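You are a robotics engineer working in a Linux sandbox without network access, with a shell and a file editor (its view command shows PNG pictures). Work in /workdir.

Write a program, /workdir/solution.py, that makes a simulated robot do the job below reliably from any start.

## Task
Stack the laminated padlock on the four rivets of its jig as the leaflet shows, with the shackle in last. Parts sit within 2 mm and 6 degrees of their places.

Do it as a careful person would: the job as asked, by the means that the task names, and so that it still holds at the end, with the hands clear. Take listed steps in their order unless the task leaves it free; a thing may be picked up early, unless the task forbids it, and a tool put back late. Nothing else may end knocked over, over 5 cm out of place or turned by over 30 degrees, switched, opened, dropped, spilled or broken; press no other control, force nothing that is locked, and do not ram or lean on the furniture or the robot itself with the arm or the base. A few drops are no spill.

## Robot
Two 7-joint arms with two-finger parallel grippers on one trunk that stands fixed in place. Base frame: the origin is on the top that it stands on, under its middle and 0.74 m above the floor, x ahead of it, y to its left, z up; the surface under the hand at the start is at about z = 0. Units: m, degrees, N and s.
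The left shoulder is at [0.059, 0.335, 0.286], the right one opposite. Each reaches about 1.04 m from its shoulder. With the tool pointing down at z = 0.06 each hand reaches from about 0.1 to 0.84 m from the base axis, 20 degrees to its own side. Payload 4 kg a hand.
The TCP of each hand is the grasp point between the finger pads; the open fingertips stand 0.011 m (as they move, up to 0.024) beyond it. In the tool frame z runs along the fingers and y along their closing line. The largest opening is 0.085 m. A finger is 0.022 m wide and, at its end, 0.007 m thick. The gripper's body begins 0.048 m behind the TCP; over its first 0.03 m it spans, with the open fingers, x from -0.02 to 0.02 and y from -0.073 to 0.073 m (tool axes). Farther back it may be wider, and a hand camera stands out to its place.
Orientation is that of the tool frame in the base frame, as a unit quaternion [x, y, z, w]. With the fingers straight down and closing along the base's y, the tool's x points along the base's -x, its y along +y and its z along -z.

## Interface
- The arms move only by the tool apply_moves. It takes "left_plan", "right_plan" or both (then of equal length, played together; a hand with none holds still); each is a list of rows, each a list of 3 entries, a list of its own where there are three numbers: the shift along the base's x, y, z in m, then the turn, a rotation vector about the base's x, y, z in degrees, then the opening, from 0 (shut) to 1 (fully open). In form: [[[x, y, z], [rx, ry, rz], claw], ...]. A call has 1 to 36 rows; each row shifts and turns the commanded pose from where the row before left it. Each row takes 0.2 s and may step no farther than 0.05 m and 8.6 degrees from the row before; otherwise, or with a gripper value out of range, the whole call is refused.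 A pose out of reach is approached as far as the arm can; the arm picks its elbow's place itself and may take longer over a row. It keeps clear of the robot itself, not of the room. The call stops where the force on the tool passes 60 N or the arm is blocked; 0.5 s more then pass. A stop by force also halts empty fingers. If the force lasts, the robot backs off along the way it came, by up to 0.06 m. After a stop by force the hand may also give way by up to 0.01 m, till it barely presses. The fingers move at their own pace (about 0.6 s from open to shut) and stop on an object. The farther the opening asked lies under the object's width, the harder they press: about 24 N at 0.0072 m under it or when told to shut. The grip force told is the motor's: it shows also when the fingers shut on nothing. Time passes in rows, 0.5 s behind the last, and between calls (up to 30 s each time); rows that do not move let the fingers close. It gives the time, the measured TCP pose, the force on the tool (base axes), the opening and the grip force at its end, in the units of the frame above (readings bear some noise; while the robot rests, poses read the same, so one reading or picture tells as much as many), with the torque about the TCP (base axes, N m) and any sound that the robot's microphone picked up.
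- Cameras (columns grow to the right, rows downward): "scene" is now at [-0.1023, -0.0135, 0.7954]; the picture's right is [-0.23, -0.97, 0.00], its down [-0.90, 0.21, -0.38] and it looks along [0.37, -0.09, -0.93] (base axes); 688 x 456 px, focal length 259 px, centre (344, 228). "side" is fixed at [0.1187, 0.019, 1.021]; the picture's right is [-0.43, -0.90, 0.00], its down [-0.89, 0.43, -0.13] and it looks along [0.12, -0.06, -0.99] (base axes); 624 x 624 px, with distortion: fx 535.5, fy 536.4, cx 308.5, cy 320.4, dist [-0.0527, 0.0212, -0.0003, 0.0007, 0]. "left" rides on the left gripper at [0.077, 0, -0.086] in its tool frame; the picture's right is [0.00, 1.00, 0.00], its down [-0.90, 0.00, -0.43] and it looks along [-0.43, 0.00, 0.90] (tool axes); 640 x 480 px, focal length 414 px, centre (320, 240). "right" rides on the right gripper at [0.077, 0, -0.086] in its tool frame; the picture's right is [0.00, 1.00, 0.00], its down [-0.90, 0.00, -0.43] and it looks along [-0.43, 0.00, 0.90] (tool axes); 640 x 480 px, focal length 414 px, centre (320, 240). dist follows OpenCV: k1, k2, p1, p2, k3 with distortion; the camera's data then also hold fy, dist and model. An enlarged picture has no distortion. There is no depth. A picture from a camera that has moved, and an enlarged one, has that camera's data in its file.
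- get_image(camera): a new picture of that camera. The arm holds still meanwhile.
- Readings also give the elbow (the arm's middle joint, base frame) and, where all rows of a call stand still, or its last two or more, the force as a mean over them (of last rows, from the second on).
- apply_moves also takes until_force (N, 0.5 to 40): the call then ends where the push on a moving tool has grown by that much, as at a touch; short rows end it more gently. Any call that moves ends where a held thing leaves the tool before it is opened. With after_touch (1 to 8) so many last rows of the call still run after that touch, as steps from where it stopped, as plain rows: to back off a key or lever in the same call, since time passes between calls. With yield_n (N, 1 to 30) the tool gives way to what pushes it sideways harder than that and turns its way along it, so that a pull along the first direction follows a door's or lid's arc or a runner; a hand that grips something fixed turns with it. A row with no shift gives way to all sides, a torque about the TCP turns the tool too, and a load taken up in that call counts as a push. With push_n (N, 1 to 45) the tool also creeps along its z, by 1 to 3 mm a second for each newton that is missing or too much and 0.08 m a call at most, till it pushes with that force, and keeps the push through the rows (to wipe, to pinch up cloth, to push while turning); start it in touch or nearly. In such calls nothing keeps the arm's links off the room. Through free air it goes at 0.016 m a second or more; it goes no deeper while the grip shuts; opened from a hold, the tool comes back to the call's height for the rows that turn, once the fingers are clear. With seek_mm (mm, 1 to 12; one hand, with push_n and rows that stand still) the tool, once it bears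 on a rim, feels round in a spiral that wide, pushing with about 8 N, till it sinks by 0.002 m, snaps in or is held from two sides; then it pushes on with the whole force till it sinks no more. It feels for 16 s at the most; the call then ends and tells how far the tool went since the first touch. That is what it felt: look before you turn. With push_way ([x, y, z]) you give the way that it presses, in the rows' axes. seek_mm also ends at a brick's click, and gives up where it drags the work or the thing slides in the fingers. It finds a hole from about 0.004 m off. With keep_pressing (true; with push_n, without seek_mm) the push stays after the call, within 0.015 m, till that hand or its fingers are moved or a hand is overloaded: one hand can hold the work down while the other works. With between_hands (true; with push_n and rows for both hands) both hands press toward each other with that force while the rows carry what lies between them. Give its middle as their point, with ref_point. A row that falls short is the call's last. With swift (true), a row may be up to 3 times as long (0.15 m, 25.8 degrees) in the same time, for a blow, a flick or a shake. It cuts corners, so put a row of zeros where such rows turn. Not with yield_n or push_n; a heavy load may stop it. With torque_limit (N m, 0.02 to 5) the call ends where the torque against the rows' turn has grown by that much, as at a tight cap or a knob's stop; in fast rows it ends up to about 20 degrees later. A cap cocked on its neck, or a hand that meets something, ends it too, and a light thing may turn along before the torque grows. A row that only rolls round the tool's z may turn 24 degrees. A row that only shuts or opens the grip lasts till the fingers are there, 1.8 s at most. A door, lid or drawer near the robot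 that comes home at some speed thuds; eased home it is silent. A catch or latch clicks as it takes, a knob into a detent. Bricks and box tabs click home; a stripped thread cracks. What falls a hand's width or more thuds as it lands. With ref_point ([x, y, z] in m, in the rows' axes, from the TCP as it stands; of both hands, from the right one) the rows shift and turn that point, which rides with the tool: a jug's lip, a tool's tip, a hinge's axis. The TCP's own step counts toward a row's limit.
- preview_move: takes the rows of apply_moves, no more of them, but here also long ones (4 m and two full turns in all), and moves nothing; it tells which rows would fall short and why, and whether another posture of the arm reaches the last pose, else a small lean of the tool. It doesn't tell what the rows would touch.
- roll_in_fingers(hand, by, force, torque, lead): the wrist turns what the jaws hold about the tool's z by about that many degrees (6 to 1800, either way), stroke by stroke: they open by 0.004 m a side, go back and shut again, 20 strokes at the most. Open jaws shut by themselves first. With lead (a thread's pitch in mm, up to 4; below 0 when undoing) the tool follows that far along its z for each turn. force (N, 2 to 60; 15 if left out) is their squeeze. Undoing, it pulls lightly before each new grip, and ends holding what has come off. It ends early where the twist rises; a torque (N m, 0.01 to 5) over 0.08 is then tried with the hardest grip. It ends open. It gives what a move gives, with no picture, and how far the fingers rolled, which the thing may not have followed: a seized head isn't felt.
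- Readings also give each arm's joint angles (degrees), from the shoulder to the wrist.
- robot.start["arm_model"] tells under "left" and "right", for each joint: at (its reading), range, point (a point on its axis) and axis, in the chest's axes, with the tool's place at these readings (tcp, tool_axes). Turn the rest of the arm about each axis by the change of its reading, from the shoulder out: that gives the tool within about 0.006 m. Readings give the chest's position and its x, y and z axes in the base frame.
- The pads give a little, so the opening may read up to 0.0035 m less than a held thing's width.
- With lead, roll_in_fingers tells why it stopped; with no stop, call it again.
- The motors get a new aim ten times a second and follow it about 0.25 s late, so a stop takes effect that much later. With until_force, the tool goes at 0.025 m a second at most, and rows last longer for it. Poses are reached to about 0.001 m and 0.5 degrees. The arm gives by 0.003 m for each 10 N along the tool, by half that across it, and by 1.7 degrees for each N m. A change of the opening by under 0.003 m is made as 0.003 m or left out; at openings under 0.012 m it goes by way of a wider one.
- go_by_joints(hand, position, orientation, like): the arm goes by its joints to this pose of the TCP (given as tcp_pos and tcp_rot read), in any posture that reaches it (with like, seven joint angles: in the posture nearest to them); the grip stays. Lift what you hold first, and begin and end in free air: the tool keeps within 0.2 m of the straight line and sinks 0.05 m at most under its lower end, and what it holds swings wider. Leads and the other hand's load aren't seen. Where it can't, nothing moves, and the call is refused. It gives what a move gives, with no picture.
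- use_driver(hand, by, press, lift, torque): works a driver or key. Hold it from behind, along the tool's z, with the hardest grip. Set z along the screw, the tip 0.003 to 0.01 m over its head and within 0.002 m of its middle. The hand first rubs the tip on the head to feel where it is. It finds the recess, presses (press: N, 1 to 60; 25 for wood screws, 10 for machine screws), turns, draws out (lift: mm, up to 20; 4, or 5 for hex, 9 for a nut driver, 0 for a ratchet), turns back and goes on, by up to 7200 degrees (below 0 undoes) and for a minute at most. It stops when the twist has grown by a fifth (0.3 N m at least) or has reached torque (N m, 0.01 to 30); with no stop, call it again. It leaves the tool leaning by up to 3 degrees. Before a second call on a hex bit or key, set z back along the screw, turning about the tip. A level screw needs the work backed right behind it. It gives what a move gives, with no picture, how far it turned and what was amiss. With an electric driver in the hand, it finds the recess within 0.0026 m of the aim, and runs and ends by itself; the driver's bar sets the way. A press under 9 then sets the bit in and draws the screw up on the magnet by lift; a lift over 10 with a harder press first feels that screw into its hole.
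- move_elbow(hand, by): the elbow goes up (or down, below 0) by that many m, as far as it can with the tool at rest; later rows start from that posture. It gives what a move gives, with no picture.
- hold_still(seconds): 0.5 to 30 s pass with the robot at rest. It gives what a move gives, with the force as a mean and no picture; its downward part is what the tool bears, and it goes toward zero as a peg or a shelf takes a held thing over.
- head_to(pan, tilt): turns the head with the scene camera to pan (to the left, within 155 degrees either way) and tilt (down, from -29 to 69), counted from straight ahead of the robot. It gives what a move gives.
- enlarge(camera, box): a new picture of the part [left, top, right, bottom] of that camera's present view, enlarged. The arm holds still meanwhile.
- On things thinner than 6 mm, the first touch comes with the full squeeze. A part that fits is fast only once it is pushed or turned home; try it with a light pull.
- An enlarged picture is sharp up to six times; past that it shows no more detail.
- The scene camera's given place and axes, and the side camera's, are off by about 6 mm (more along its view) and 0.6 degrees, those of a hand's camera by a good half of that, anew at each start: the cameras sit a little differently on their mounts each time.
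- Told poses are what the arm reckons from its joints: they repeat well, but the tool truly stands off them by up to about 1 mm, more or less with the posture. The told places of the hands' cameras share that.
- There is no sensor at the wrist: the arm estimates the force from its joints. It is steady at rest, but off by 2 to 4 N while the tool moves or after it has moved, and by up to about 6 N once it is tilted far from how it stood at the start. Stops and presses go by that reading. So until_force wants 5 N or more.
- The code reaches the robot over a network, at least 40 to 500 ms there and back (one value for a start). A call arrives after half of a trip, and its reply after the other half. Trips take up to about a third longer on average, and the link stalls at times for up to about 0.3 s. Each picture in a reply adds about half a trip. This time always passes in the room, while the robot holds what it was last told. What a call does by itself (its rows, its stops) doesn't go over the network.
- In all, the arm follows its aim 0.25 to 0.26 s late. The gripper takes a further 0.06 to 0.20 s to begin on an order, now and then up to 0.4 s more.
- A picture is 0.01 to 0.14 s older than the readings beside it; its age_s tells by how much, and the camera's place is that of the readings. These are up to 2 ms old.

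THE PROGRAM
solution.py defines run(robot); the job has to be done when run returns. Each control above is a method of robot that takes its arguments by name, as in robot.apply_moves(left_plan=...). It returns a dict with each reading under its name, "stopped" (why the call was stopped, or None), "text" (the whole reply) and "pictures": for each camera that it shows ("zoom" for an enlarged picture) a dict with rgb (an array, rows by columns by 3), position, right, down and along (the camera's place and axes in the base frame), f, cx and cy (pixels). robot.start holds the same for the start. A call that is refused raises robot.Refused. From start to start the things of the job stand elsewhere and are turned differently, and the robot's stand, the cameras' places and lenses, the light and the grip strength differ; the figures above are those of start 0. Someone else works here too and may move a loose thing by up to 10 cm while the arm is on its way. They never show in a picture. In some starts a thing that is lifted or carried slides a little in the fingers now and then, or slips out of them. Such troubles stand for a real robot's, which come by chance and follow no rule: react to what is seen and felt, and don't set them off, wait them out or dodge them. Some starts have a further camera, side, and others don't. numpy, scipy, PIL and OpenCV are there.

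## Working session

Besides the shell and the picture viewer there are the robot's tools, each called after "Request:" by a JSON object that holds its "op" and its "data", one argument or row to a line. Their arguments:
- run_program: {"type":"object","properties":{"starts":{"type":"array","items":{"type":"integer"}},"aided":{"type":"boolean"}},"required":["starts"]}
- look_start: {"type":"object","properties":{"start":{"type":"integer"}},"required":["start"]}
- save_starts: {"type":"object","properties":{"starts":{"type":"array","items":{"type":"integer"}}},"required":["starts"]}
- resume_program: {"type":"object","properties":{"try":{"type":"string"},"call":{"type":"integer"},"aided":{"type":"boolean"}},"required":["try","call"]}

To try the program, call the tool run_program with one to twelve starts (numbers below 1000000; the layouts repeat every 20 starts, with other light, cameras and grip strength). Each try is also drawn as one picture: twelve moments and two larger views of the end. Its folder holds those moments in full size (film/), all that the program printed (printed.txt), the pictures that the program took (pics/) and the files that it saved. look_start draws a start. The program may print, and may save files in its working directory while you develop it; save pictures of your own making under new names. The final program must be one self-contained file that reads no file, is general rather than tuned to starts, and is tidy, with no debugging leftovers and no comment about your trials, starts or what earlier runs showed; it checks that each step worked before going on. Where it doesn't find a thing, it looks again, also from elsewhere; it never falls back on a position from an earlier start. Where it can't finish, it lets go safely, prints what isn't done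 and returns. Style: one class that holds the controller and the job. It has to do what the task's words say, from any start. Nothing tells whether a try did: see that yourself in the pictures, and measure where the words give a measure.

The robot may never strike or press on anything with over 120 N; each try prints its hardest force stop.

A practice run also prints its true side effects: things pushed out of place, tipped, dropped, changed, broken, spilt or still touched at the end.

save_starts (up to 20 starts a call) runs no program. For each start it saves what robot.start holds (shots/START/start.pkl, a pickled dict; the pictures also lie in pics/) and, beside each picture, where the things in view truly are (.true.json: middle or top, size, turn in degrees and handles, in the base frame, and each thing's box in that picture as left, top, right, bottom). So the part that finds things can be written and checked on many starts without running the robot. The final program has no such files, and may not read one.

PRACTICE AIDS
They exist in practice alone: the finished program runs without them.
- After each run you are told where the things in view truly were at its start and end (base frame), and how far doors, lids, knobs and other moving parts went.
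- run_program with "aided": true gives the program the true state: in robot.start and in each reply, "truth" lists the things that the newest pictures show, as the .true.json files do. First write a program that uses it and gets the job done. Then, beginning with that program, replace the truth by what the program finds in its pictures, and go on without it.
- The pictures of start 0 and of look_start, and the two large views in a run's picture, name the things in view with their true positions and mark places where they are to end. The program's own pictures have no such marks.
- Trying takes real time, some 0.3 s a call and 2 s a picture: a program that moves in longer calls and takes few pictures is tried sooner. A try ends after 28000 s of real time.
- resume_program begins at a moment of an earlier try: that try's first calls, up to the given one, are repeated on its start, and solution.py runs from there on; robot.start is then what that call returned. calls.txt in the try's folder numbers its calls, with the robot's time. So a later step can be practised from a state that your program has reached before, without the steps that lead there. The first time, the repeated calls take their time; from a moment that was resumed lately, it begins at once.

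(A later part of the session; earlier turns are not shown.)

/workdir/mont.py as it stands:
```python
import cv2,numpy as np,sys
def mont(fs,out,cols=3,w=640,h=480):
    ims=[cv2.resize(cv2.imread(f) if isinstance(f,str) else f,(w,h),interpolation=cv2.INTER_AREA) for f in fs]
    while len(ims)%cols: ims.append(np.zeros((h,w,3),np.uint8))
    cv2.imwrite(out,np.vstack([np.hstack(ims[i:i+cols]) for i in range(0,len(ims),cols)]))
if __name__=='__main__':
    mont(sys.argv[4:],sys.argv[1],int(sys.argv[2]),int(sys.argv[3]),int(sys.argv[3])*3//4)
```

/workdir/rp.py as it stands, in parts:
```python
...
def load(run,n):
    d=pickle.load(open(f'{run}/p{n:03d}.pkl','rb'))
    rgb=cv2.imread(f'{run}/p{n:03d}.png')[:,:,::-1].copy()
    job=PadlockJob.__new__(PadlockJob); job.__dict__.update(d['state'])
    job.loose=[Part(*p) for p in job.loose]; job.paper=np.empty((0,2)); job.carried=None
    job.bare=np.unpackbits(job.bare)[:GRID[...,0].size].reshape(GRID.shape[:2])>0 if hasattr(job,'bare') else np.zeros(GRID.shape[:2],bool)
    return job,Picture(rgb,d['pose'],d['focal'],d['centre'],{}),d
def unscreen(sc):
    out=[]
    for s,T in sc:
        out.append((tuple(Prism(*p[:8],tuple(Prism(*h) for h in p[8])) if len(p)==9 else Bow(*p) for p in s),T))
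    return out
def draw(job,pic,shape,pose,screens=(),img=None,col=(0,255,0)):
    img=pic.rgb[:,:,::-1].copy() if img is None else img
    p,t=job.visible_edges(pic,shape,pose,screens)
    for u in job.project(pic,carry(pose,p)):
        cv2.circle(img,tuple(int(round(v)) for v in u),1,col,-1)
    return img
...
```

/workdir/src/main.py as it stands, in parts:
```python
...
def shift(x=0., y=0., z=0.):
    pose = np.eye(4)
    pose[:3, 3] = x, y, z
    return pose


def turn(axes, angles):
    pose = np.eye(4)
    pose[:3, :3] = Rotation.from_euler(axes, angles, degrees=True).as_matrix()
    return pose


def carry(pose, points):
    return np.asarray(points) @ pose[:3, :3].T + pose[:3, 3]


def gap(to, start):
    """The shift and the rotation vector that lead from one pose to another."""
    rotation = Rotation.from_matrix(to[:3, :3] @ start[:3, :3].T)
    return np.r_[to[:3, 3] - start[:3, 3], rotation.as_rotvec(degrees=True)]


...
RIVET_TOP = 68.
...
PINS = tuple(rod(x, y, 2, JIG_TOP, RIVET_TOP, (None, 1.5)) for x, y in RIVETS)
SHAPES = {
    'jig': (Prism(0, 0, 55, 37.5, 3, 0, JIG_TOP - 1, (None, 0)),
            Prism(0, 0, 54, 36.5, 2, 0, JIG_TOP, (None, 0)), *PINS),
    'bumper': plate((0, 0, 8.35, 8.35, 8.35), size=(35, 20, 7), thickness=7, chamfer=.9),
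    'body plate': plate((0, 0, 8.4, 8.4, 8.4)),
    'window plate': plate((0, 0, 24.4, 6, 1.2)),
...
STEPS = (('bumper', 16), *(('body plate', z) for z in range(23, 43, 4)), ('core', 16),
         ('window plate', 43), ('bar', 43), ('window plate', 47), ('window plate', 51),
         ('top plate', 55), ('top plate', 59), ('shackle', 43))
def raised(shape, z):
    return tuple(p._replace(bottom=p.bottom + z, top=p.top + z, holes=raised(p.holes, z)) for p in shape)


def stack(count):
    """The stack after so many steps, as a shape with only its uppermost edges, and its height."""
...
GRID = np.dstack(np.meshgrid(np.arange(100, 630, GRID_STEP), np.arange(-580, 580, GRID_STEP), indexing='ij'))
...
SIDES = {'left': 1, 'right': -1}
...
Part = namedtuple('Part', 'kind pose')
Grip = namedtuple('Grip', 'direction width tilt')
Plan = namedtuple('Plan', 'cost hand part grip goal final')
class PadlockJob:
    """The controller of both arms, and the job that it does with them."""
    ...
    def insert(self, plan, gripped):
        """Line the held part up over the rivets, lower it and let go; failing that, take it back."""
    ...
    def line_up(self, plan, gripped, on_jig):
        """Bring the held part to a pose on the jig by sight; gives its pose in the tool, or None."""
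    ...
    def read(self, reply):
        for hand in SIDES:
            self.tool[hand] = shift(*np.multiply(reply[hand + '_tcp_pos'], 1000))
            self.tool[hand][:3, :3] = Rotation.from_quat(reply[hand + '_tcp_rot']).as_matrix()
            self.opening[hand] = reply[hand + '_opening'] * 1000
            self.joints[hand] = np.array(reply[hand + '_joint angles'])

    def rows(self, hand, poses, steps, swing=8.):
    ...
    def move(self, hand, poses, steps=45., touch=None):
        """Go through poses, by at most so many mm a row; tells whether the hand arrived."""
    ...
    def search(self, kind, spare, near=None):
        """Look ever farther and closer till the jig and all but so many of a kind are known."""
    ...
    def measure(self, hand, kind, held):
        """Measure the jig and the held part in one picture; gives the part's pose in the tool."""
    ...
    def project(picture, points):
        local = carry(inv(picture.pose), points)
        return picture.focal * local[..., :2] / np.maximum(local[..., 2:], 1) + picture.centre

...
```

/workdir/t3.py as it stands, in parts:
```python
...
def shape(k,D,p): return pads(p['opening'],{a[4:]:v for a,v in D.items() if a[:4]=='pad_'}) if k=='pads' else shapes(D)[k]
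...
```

View /tmp/o.png

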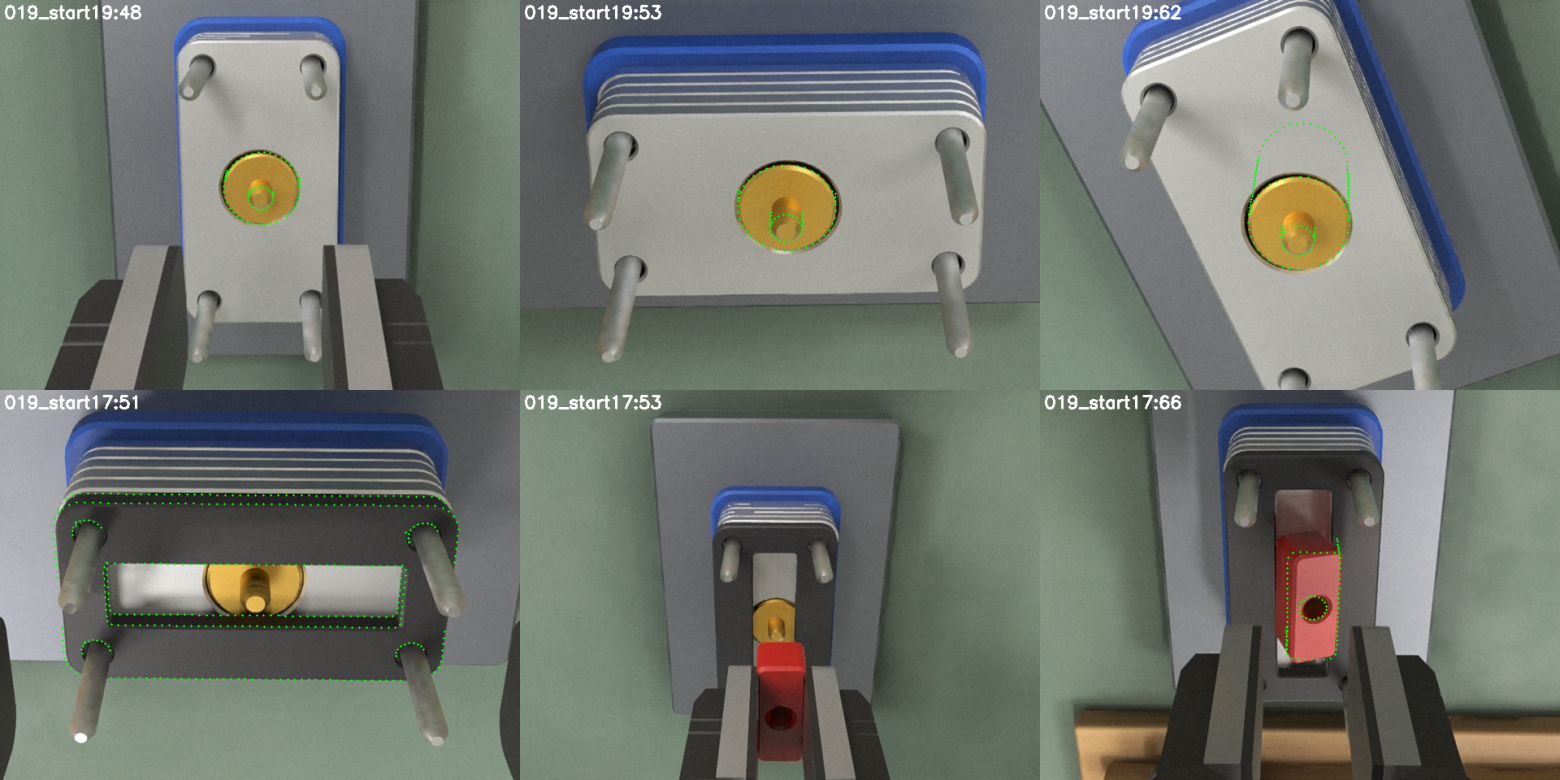

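```bash
cd /workdir && python3 - <<'E'
from rp import *
import mont
ims=[]
for n in (53,55,57,59,60,61,62,65):
    job,pic,d=load('runs/019_start17',n); img=pic.rgb[:,:,::-1].copy()
    c=d['calls'][-1]; sh=stack(job.done)[0]+PINS+raised(SHAPES['core'],16)
    u=job.project(pic,carry(c['result'][0],(0,0,47))).astype(int)
    k=3; big=cv2.resize(img,None,fx=k,fy=k,interpolation=cv2.INTER_CUBIC)
    p2=pic._replace(focal=pic.focal*k,centre=(pic.centre+.5)*k-.5)
    draw(job,p2,sh,c['result'][0],unscreen(c['screens']),big)
    u=u*k; im=big[u[1]-330:u[1]+330,u[0]-270:u[0]+270].copy()
    cv2.putText(im,f'{n}',(5,22),0,.7,(255,255,255),2); ims.append(im)
mont.mont(ims,'/tmp/o.png',4,405,495)
E
for r in runs/019*; do echo $r $(grep -m1 "recognise.* jig 0.[456]" $r/trace.txt | cut -c24-50) $(grep "  measure" $r/trace.txt | sed 's/.*jig \[ *//' | awk '{printf "%s,%s,%s ",$1,$2,$3}' | cut -d' ' -f1-14); done; grep -h "scan .*mount" runs/019_start17/trace.txt | sed -n '2p;4p' | sed 's/.*mount//'
```

```text
runs/019_start11 .46 [284.1 -30.8 -0. 89. 285.2,-30.4,-0.7 285.,-30.,-0.2 284.2,-29.7,0.2 284.8,-29.8,-0. 284.5,-29.,-0.5 284.9,-28.9,-0.5 285.,-29.2,-0. 284.7,-29.,0.3 285.4,-29.7,-0.7 285.3,-30.1,-0.7 285.,-30.,-0.9 284.5,-29.,-0.3 284.2,-28.5,0.1 284.2,-28.4,-0.6
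runs/019_start13 .45 [285.3 -29.4 0.1 89. 285.9,-30.3,-0.1 286.,-30.4,-0.3 285.9,-30.5,-0.5 284.,-29.9,-0.5 284.4,-29.2,-0.4 285.1,-29.3,-0.7 285.,-29.,-0.6 285.9,-29.9,0.5 285.6,-29.4,0.7 285.9,-30.1,0.5 285.7,-30.1,0.1 286.2,-30.2,-0.6 284.2,-28.7,0.2 285.1,-29.1,-0.1
runs/019_start14 .51 [284.9 -31.3 0. 89. 285.6,-31.,-0.5 285.5,-31.2,0.1 285.7,-30.9,-0.8 285.3,-30.7,0.5 285.5,-30.8,-0.8 285.8,-31.,0.8 286.7,-31.6,0.7 286.9,-31.4,0.7 285.8,-31.4,0.7 285.9,-31.4,0.7 285.8,-32.2,0.4 285.7,-31.2,0.3 285.4,-31.1,0.2 285.8,-31.4,1.1
runs/019_start15 .52 [334.2 -81. -0. 89. 335.4,-80.3,-0.7 335.4,-80.1,-0. 335.5,-80.3,-0.7 335.2,-80.,-0.5 335.2,-80.1,-0.7 335.5,-79.7,-0.8 336.2,-78.4,0.1 335.8,-79.6,0.4 335.5,-80.7,-0.3 336.1,-80.2,0.1 335.6,-79.6,0.2 335.7,-79.6,0.9 334.7,-80.,0.8 335.2,-79.9,-0.4
runs/019_start16 .48 [285.1 -30.5 0. 89. 285.7,-29.8,-0.4 285.6,-30.3,-0.2 285.7,-30.3,0. 285.9,-30.2,-0. 285.7,-29.3,-0.2 285.3,-29.,-0.6 285.7,-29.,-0.6 286.2,-29.,-0.2 286.,-31.3,-0.3 286.1,-30.3,-0.2 286.1,-29.1,0.3 286.8,-28.9,1.2 286.6,-29.3,0.7 286.2,-28.9,0.9
runs/019_start17 .49 [385.2 -29.6 0.1 90. 385.8,-29.7,-0.5 386.2,-29.6,-0.7 386.2,-29.7,-0.7 386.6,-29.8,-0.8 386.5,-29.6,-1.2 386.6,-29.5,-1.6 386.6,-29.5,-1.5 387.6,-29.1,-0.8 387.1,-29.3,-0.5 387.9,-30.,1.1 388.5,-28.7,0.4 388.4,-29.3,0.6 388.1,-29.5,0.9 387.8,-29.7,0.9
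runs/019_start18 .48 [ 285.6 -130.7 0. 285.4,-130.3,-0.1 285.4,-130.3,-0.2 286.2,-130.2,-0. 286.,-130.4,-0.1 286.,-130.1,0.1 285.9,-130.3,-0.7 285.6,-129.8,-1.5 285.7,-130.,-0.8 286.7,-129.4,-0.7 286.3,-130.,-0.5 287.4,-130.7,0.1 287.8,-130.4,0.4 286.8,-130.1,0.1 286.5,-130.1,0.6
runs/019_start19 .49 [284.4 -30.2 0. 89. 285.5,-29.7,-0.8 285.6,-29.7,-0.9 285.9,-29.7,-0.4 284.9,-29.8,-0.7 285.6,-29.9,-1.1 285.7,-30.3,-1.2 286.,-30.2,-0.9 286.9,-30.3,-0.7
 [[-0.57, 2.54, 5.39, -0.13, 0.29, -0.05], [-0.43, 2.76, 5.55, -0.09, 0.14, 0.03]]
 [[3.21, -3.5, 0.54, 0.53, -0.12, -0.17], [3.11, -3.36, 0.5, 0.58, -0.06, -0.13]]
```

View /tmp/o.png

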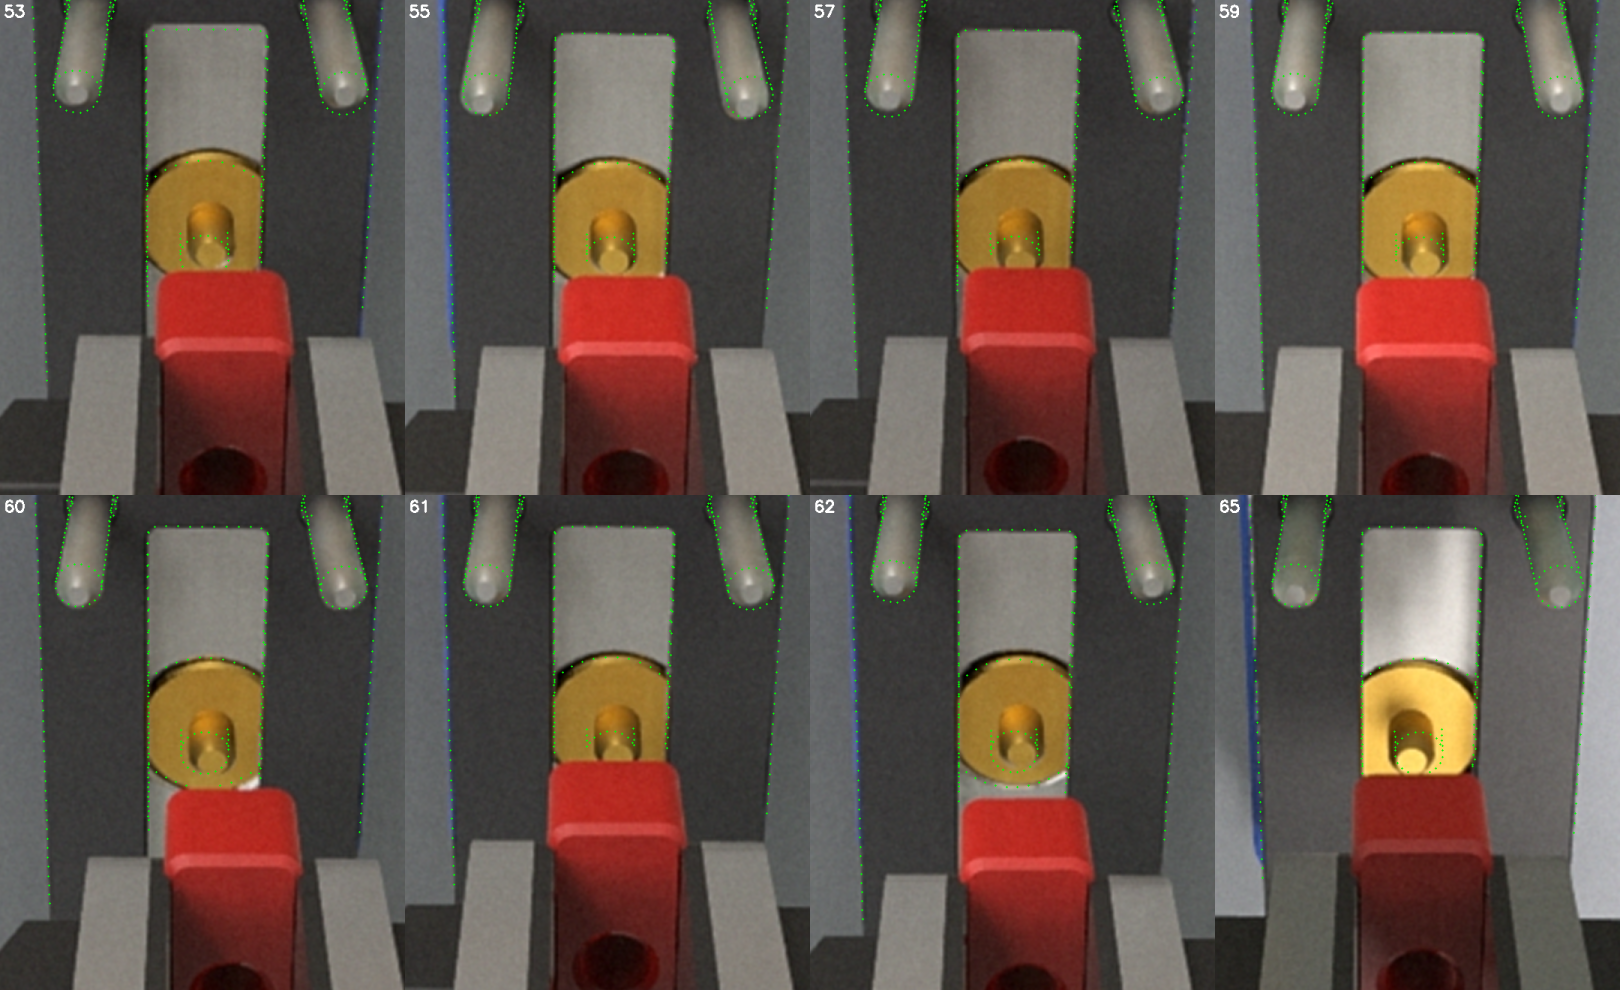

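```bash
cd /workdir && sed -n '1,6p;150,160p' runs/019_start17/calls.txt | cut -c1-200; cat > resume.py <<'E'
"""python3 resume.py run pic exp.py -> builds solution.py that restores the state at that picture; prints the call"""
import sys,pickle,base64,zlib,glob,re
sys.path.insert(0,'src')
run,n=sys.argv[1],int(sys.argv[2])
d=pickle.load(open(f'{run}/p{n:03d}.pkl','rb')); st=d['state']
for k in range(n,0,-1):
    s=pickle.load(open(f'{run}/p{k:03d}.pkl','rb'))['state']
    if 'bare' in s: st['bare']=s['bare']; break
blob=base64.b64encode(zlib.compress(pickle.dumps(st))).decode()
calls=[l for l in open(run+'/calls.txt') if re.search('get_image|enlarge',l)]
print(calls[n-1][:100])
src=open('src/main.py').read()+open('src/dev.py').read()+f'''

import base64, zlib
class _R:
    def __init__(self, robot):
        self._robot = robot; self.Refused = robot.Refused; self.start = dict(robot.start)
        self.start['pictures'] = {{h: robot.get_image(camera=h)['pictures'][h] for h in SIDES}}
    def __getattr__(self, k): return getattr(self._robot, k)
def restore(robot):
    r = _R(robot); r.start.update({{k: v for k, v in robot.hold_still(seconds=.5).items() if k != 'pictures'}})
    job = PadlockJob(r); job.__dict__.update(_pk.loads(zlib.decompress(base64.b64decode({blob!r}))))
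    job.loose = [Part(*p) for p in job.loose]; job._t0 = 0; job._at = np.zeros(3)
    job.bare = np.unpackbits(job.bare)[:GRID[..., 0].size].reshape(GRID.shape[:2]) > 0
    return job
'''+open(sys.argv[3]).read()
open('solution.py','w').write(src); compile(src,'s','exec')
E
cat > exp_seek.py <<'E'
def run(robot):
    job = restore(robot); hand = job.working; kind, seat = STEPS[job.done]
    grip = Grip(270, 11, 0); gripped = shift(-.1, 0, 29.5) @ turn('x', 180)
    plan = Plan(0, hand, Part(kind, None), grip, None, True)
    on_jig = shift(z=seat) @ turn('z', 0 if (job.tool[hand] @ gripped)[:3, 0] @ job.jig[:3, 0] > 0 else 180)
    rise = shift(z=RIVET_TOP + 8 - seat)
    for mode, aside in product(('seek', 'wiggle'), ((0, 0), (0, 1), (0, -1), (2, 0), (-1.5, -1.5), (1.5, 1.5))):
        held = job.line_up(plan, gripped, rise @ on_jig)
        seated = job.jig @ on_jig @ inv(held); there = shift(*seated[:2, :2] @ aside) @ seated
        job.move(hand, [shift(z=10) @ there, shift(z=-3) @ there], (4, 2), 7)
        g0 = gap(job.tool[hand], seated)[:3]; t0 = job._r['clock']; txt = ''
        if g0[2] > 1.5 and mode == 'seek':
            r = robot.apply_moves(**{hand + '_plan': job.rows(hand, [job.aim[hand]], 5)}, push_n=8, seek_mm=3, push_way=[0, 0, -1])
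            job.read(r); job.aim[hand] = job.tool[hand]; txt = (r['stopped'] or '') + r['text'][:260].replace('\n', ' ')
        elif g0[2] > 1.5:
            for radius in (1.2, 2):
                z = gap(job.tool[hand], seated)[2]
                if z < 1.5: break
                a = np.arange(0, 12.6, .785)
                job.move(hand, [shift(radius * np.cos(b), radius * np.sin(b), z - 2.5 - .1 * i) @ there for i, b in enumerate(a)] + [shift(z=z - 4) @ there], 5)
                txt += f' r{radius}: {gap(job.tool[hand], seated)[:3]} F{job._r[hand + "_ft_force"]}'
        print(mode, aside, 'first', g0, 'then', gap(job.tool[hand], seated)[:3], 'dt %.1f' % (job._r['clock'] - t0), 'jig', job.jig[:3, 3], 'held', held[:3, 3], txt)
        job.move(hand, [shift(z=(rise @ seated - job.aim[hand])[2, 3]) @ job.aim[hand]], 10)
E
python3 resume.py runs/019_start17 53 exp_seek.py
```

```text
1 1.1 s apply_moves
2 2.0 s apply_moves
3 4.5 s go_by_joints
4 7.5 s go_by_joints
5 8.8 s apply_moves
6 9.1 s get_image
150 282.6 s apply_moves
151 284.2 s apply_moves
152 285.5 s apply_moves
153 289.1 s apply_moves
154 289.3 s enlarge
155 293.5 s apply_moves
156 295.1 s apply_moves
157 296.4 s apply_moves
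158 296.7 s enlarge
159 298.0 s apply_moves
160 298.2 s enlarge
154 289.3 s enlarge
```

Request:
{"op": "resume_program", "data": {
  "try": "019_start17",
  "call": 154,
  "aided": true
}}

```text
start 17: the program ran to its end; ended at 482 s after 64 calls; force stops 0; side effects: lp latch is still touched; picture: runs/020_start17/film.png
truly, at the start (base frame, m): blue bumper middle [0.285, -0.223, 0.021], turned -88.0 degrees; silver body plate middle [0.274, 0.084, 0.019], turned -91.0 degrees; silver body plate middle [0.42, 0.176, 0.019], turned -91.0 degrees; silver body plate middle [0.277, 0.272, 0.019], turned -91.0 degrees; silver body plate middle [0.346, 0.083, 0.019], turned -91.0 degrees; silver body plate middle [0.348, 0.177, 0.019], turned -91.0 degrees; black window plate middle [0.418, 0.082, 0.019], turned -91.0 degrees; black window plate middle [0.349, 0.271, 0.019], turned -91.0 degrees; black window plate middle [0.357, -0.221, 0.019], turned -88.0 degrees; gold top plate middle [0.276, 0.178, 0.019], turned -91.0 degrees; gold top plate middle [0.421, 0.27, 0.019], turned -91.0 degrees; brass lock core middle [0.414, -0.124, 0.017], turned 102.0 degrees; red locking bar middle [0.354, -0.292, 0.015], turned -124.0 degrees; loose shackle middle [0.43, -0.255, 0.045], turned -88.0 degrees; plate board middle [0.348, 0.177, 0.009], turned -91.0 degrees; laminated padlock leaflet middle [0.615, 0.005, 0.133], turned -85.0 degrees
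truly, at the end (base frame, m): blue bumper middle [0.386, -0.031, 0.02], turned -88.0 degrees; silver body plate middle [0.386, -0.031, 0.037], turned -88.0 degrees; silver body plate middle [0.386, -0.031, 0.025], turned -88.0 degrees; silver body plate middle [0.386, -0.031, 0.041], turned -88.0 degrees; silver body plate middle [0.386, -0.031, 0.029], turned -88.0 degrees; silver body plate middle [0.386, -0.031, 0.033], turned -88.0 degrees; black window plate middle [0.418, 0.082, 0.019], turned -91.0 degrees; black window plate middle [0.386, -0.031, 0.045], turned -88.0 degrees; black window plate middle [0.357, -0.221, 0.019], turned -88.0 degrees; gold top plate middle [0.276, 0.178, 0.019], turned -91.0 degrees; gold top plate middle [0.421, 0.27, 0.019], turned -91.0 degrees; brass lock core middle [0.386, -0.031, 0.033], turned 13.0 degrees; red locking bar middle [0.387, -0.029, 0.075], turned -88.0 degrees; loose shackle middle [0.43, -0.255, 0.045], turned -88.0 degrees; rivet jig middle [0.386, -0.031, 0.034], turned -88.0 degrees; laminated padlock leaflet middle [0.615, 0.005, 0.133], turned -85.0 degrees
.7, 0.9, -1.0] left_mean force: [0.76, 0.88, -0.99] left_ft_torque: [-0.11, 0.04, -0.04] left_opening: 0.0693 left_grip_force: 0.1 left_joint angles
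seek (0, -1) first [-0.5  0.4 -2.7] then [-0.5  0.4 -2.7] dt 0.0 jig [384.9 -33.6   3.5] held [-0.4 -0.1 29.3] 
seek (2, 0) first [-0.3  1.6  1.8] then [ 1.8  5.1 -1.5] dt 17.6 jig [384.7 -33.7   3.4] held [ 0.7 -0.2 28.1] clock: 367.0 left_tcp_pos: [0.2576, 0.5845, 0.1447] left_tcp_rot: [0.82, -0.572, 0.001, 0.003] left_ft_force: [0.6, 0.8, -1.0] left_mean force: [0.79, 0.84, -1.02] left_ft_torque: [-0.12, 0.04, -0.04] left_opening: 0.0693 left_grip_force: 0.0 left_joint angles
seek (-1.5, -1.5) first [-1.6 -0.7  3.4] then [ 0.1 -0.6 -1.1] dt 17.3 jig [387.3 -30.8   1.8] held [-0.3 -0.1 29. ] clock: 391.0 left_tcp_pos: [0.2576, 0.5845, 0.1447] left_tcp_rot: [0.82, -0.572, 0.001, 0.003] left_ft_force: [0.9, 1.0, -1.0] left_mean force: [0.8, 0.93, -1.02] left_ft_torque: [-0.14, 0.09, -0.04] left_opening: 0.0693 left_grip_force: 0.0 left_joint angles:
seek (1.5, 1.5) first [0.4 2.2 4.7] then [ 0.3  1.8 -2.4] dt 12.9 jig [387.3 -31.9   2.4] held [-0.6  0.  31.3] stopped in row 1 (right hand): it sank and bears again, or is held from two sides; the commanded pose is now the measured oneclock: 410.6 left_tcp_pos: [0.2576, 0.5845, 0.1447] left_tcp_rot: [0.82, -0.572, 0.001, 0.003] left_ft_force: [0.7, 1.0, -1.0] left_mean force: [0.82, 0.96, -1.01] left_ft_torque: [-0.15, 0.06, -0.04] left_opening: 0.0693 left_grip_force: 0.1 left_joint angles
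wiggle (0, 0) first [-0.2 -0.2  3. ] then [-0.1  0.7  2.3] dt 8.7 jig [387.1 -30.3   1.2] held [-0.4 -0.  30.7]  r1.2: [0.2 0.5 3. ] F[-3.8, -1.8, 11.8] r2: [-0.1  0.7  2.3] F[-4.7, -1.5, 17.0]
wiggle (0, 1) first [1.2 0.4 6.4] then [2.2 0.9 5.7] dt 8.7 jig [387.2 -30.1   1.4] held [-0.3  0.  30.2]  r1.2: [2.3 0.7 6.2] F[-2.8, 0.6, 8.6] r2: [2.2 0.9 5.7] F[-1.0, -1.0, 15.9]
wiggle (0, -1) first [-0.9  0.1 -0.6] then [-0.9  0.1 -0.6] dt 0.0 jig [387.3 -30.1   1.2] held [-0.4 -0.1 29.9] 
wiggle (2, 0) first [-0.5  1.8  0.5] then [-0.5  1.8  0.5] dt 0.0 jig [387.4 -30.1   1.1] held [ 0.6 -0.2 28.8] 
wiggle (-1.5, -1.5) first [-1.1 -1.6  6.5] then [-1.4 -1.4 -0.6] dt 8.7 jig [387.2 -30.5   1.1] held [-0.4 -0.1 29.9]  r1.2: [-1.6 -1.5  1.9] F[-1.7, 1.6, 0.8] r2: [-1.4 -1.4 -0.6] F[-1.2, 0.6, 4.1]
wiggle (1.5, 1.5) first [1.2 2.3 6.1] then [2.9 2.5 5.9] dt 8.7 jig [387.  -30.3   1.1] held [-0.5 -0.  30. ]  r1.2: [3.  1.8 6.2] F[-2.6, -0.6, 9.1] r2: [2.9 2.5 5.9] F[-3.2, -2.1, 16.3]
```

```bash
cd /workdir && cat > exp_bias.py <<'E'
np.set_printoptions(precision=2)
def run(robot):
    job = restore(robot); hand = job.working; kind, seat = STEPS[job.done]
    grip = Grip(270, 11, 0); gripped = shift(-.1, 0, 29.5) @ turn('x', 180)
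    on_jig = shift(z=seat) @ turn('z', 0 if (job.tool[hand] @ gripped)[:3, 0] @ job.jig[:3, 0] > 0 else 180)
    job.measure(hand, kind, gripped)
    jig0 = job.jig.copy(); seated = jig0 @ on_jig @ inv(gripped)
    for h, touch in ((60, None), (33, None), (20, None), (10, None), (20, None), (33, None), (20, 7), (10, 7), (33, None), (10, 7)):
        job.move(hand, [shift(z=h) @ seated], 4, touch)
        job.jig = jig0.copy(); told = job.tool[hand].copy()
        held = job.measure(hand, kind, gripped)
        print(h, touch, 'miss', gap(told, shift(z=h) @ seated), 'cam', gap(job.tool[hand], told)[:3], 'jig', gap(job.jig, jig0)[[0, 1, 2, 5]], 'held', gap(held, gripped))
E
python3 resume.py runs/019_start17 53 exp_bias.py
```

```text
154 289.3 s enlarge
```

Request:
{"op": "resume_program", "data": {
  "try": "019_start17",
  "call": 154,
  "aided": true
}}

```text
start 17: the program ran to its end; ended at 314 s after 24 calls; force stops 0; side effects: lp latch is still touched; picture: runs/021_start17/film.png
truly, at the start (base frame, m): blue bumper middle [0.285, -0.223, 0.021], turned -88.0 degrees; silver body plate middle [0.274, 0.084, 0.019], turned -91.0 degrees; silver body plate middle [0.42, 0.176, 0.019], turned -91.0 degrees; silver body plate middle [0.277, 0.272, 0.019], turned -91.0 degrees; silver body plate middle [0.346, 0.083, 0.019], turned -91.0 degrees; silver body plate middle [0.348, 0.177, 0.019], turned -91.0 degrees; black window plate middle [0.418, 0.082, 0.019], turned -91.0 degrees; black window plate middle [0.349, 0.271, 0.019], turned -91.0 degrees; black window plate middle [0.357, -0.221, 0.019], turned -88.0 degrees; gold top plate middle [0.276, 0.178, 0.019], turned -91.0 degrees; gold top plate middle [0.421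, 0.27, 0.019], turned -91.0 degrees; brass lock core middle [0.414, -0.124, 0.017], turned 102.0 degrees; red locking bar middle [0.354, -0.292, 0.015], turned -124.0 degrees; loose shackle middle [0.43, -0.255, 0.045], turned -88.0 degrees; plate board middle [0.348, 0.177, 0.009], turned -91.0 degrees; laminated padlock leaflet middle [0.615, 0.005, 0.133], turned -85.0 degrees
truly, at the end (base frame, m): blue bumper middle [0.388, -0.03, 0.02], turned -90.0 degrees; silver body plate middle [0.388, -0.029, 0.037], turned -90.0 degrees; silver body plate middle [0.388, -0.03, 0.025], turned -90.0 degrees; silver body plate middle [0.388, -0.029, 0.041], turned -90.0 degrees; silver body plate middle [0.388, -0.03, 0.029], turned -90.0 degrees; silver body plate middle [0.388, -0.03, 0.033], turned -90.0 degrees; black window plate middle [0.418, 0.082, 0.019], turned -91.0 degrees; black window plate middle [0.387, -0.03, 0.045], turned -90.0 degrees; black window plate middle [0.357, -0.221, 0.019], turned -88.0 degrees; gold top plate middle [0.276, 0.178, 0.019], turned -91.0 degrees; gold top plate middle [0.421, 0.27, 0.019], turned -91.0 degrees; brass lock core middle [0.388, -0.029, 0.033], turned 12.0 degrees; red locking bar middle [0.388, -0.03, 0.059], turned -90.0 degrees; loose shackle middle [0.43, -0.255, 0.045], turned -88.0 degrees; rivet jig middle [0.387, -0.03, 0.034], turned -90.0 degrees; laminated padlock leaflet middle [0.615, 0.005, 0.133], turned -85.0 degrees
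60 None miss [ 0.04 -0.22  0.57 -0.08 -0.08 -0.  ] cam [0.8  0.29 0.03] jig [-0.24 -0.03  0.28  0.03] held [-1.3   0.01  0.65  0.07  0.36 -0.06]
33 None miss [ 0.24  0.08 -0.23 -0.   -0.   -0.  ] cam [0.82 0.31 0.1 ] jig [-0.01  0.03  0.28  0.13] held [-1.39  0.02  0.74  0.    0.29 -0.05]
20 None miss [ 0.54 -0.12  0.17 -0.   -0.   -0.  ] cam [ 0.47  0.2  -0.09] jig [-0.05 -0.12  0.22 -0.1 ] held [-1.45  0.05  0.83  0.01  0.31 -0.01]
10 None miss [-0.16  0.18  0.07 -0.   -0.   -0.  ] cam [ 0.67  0.12 -0.01] jig [-0.13 -0.29  0.23 -0.27] held [-0.37 -0.11 -0.7   0.02  0.33 -0.09]
20 None miss [ 0.14  0.08 -0.33 -0.   -0.   -0.  ] cam [ 0.31  0.22 -0.1 ] jig [-0.28 -0.03  0.24  0.15] held [-1.35  0.02  0.73 -0.08  0.33 -0.  ]
33 None miss [ 0.74 -0.12  0.57 -0.   -0.16  0.08] cam [ 0.45  0.46 -0.54] jig [-0.22  0.1  -0.04  0.05] held [-1.31 -0.01  0.7  -0.05  0.33  0.05]
20 7 miss [-0.86 -0.32  0.47 -0.   -0.    0.08] cam [ 0.88  0.25 -0.23] jig [-0.03 -0.2   0.24  0.16] held [-1.38 -0.03  0.74 -0.06  0.22  0.01]
10 7 miss [-0.46 -0.02 -0.33 -0.   -0.    0.08] cam [0.47 0.3  0.01] jig [-0.19 -0.25  0.23 -0.18] held [-0.26 -0.18 -0.97 -0.09  0.26  0.19]
33 None miss [-0.06  0.18  0.27 -0.   -0.16  0.08] cam [ 0.69  0.25 -0.03] jig [-0.2  -0.04  0.28  0.12] held [-1.37  0.    0.73 -0.01  0.27 -0.01]
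10 7 miss [-0.26  0.38 -0.13 -0.   -0.   -0.  ] cam [0.74 0.11 0.1 ] jig [-0.26 -0.27  0.29 -0.52] held [-0.37 -0.13 -0.72 -0.03  0.28  0.1 ]
```

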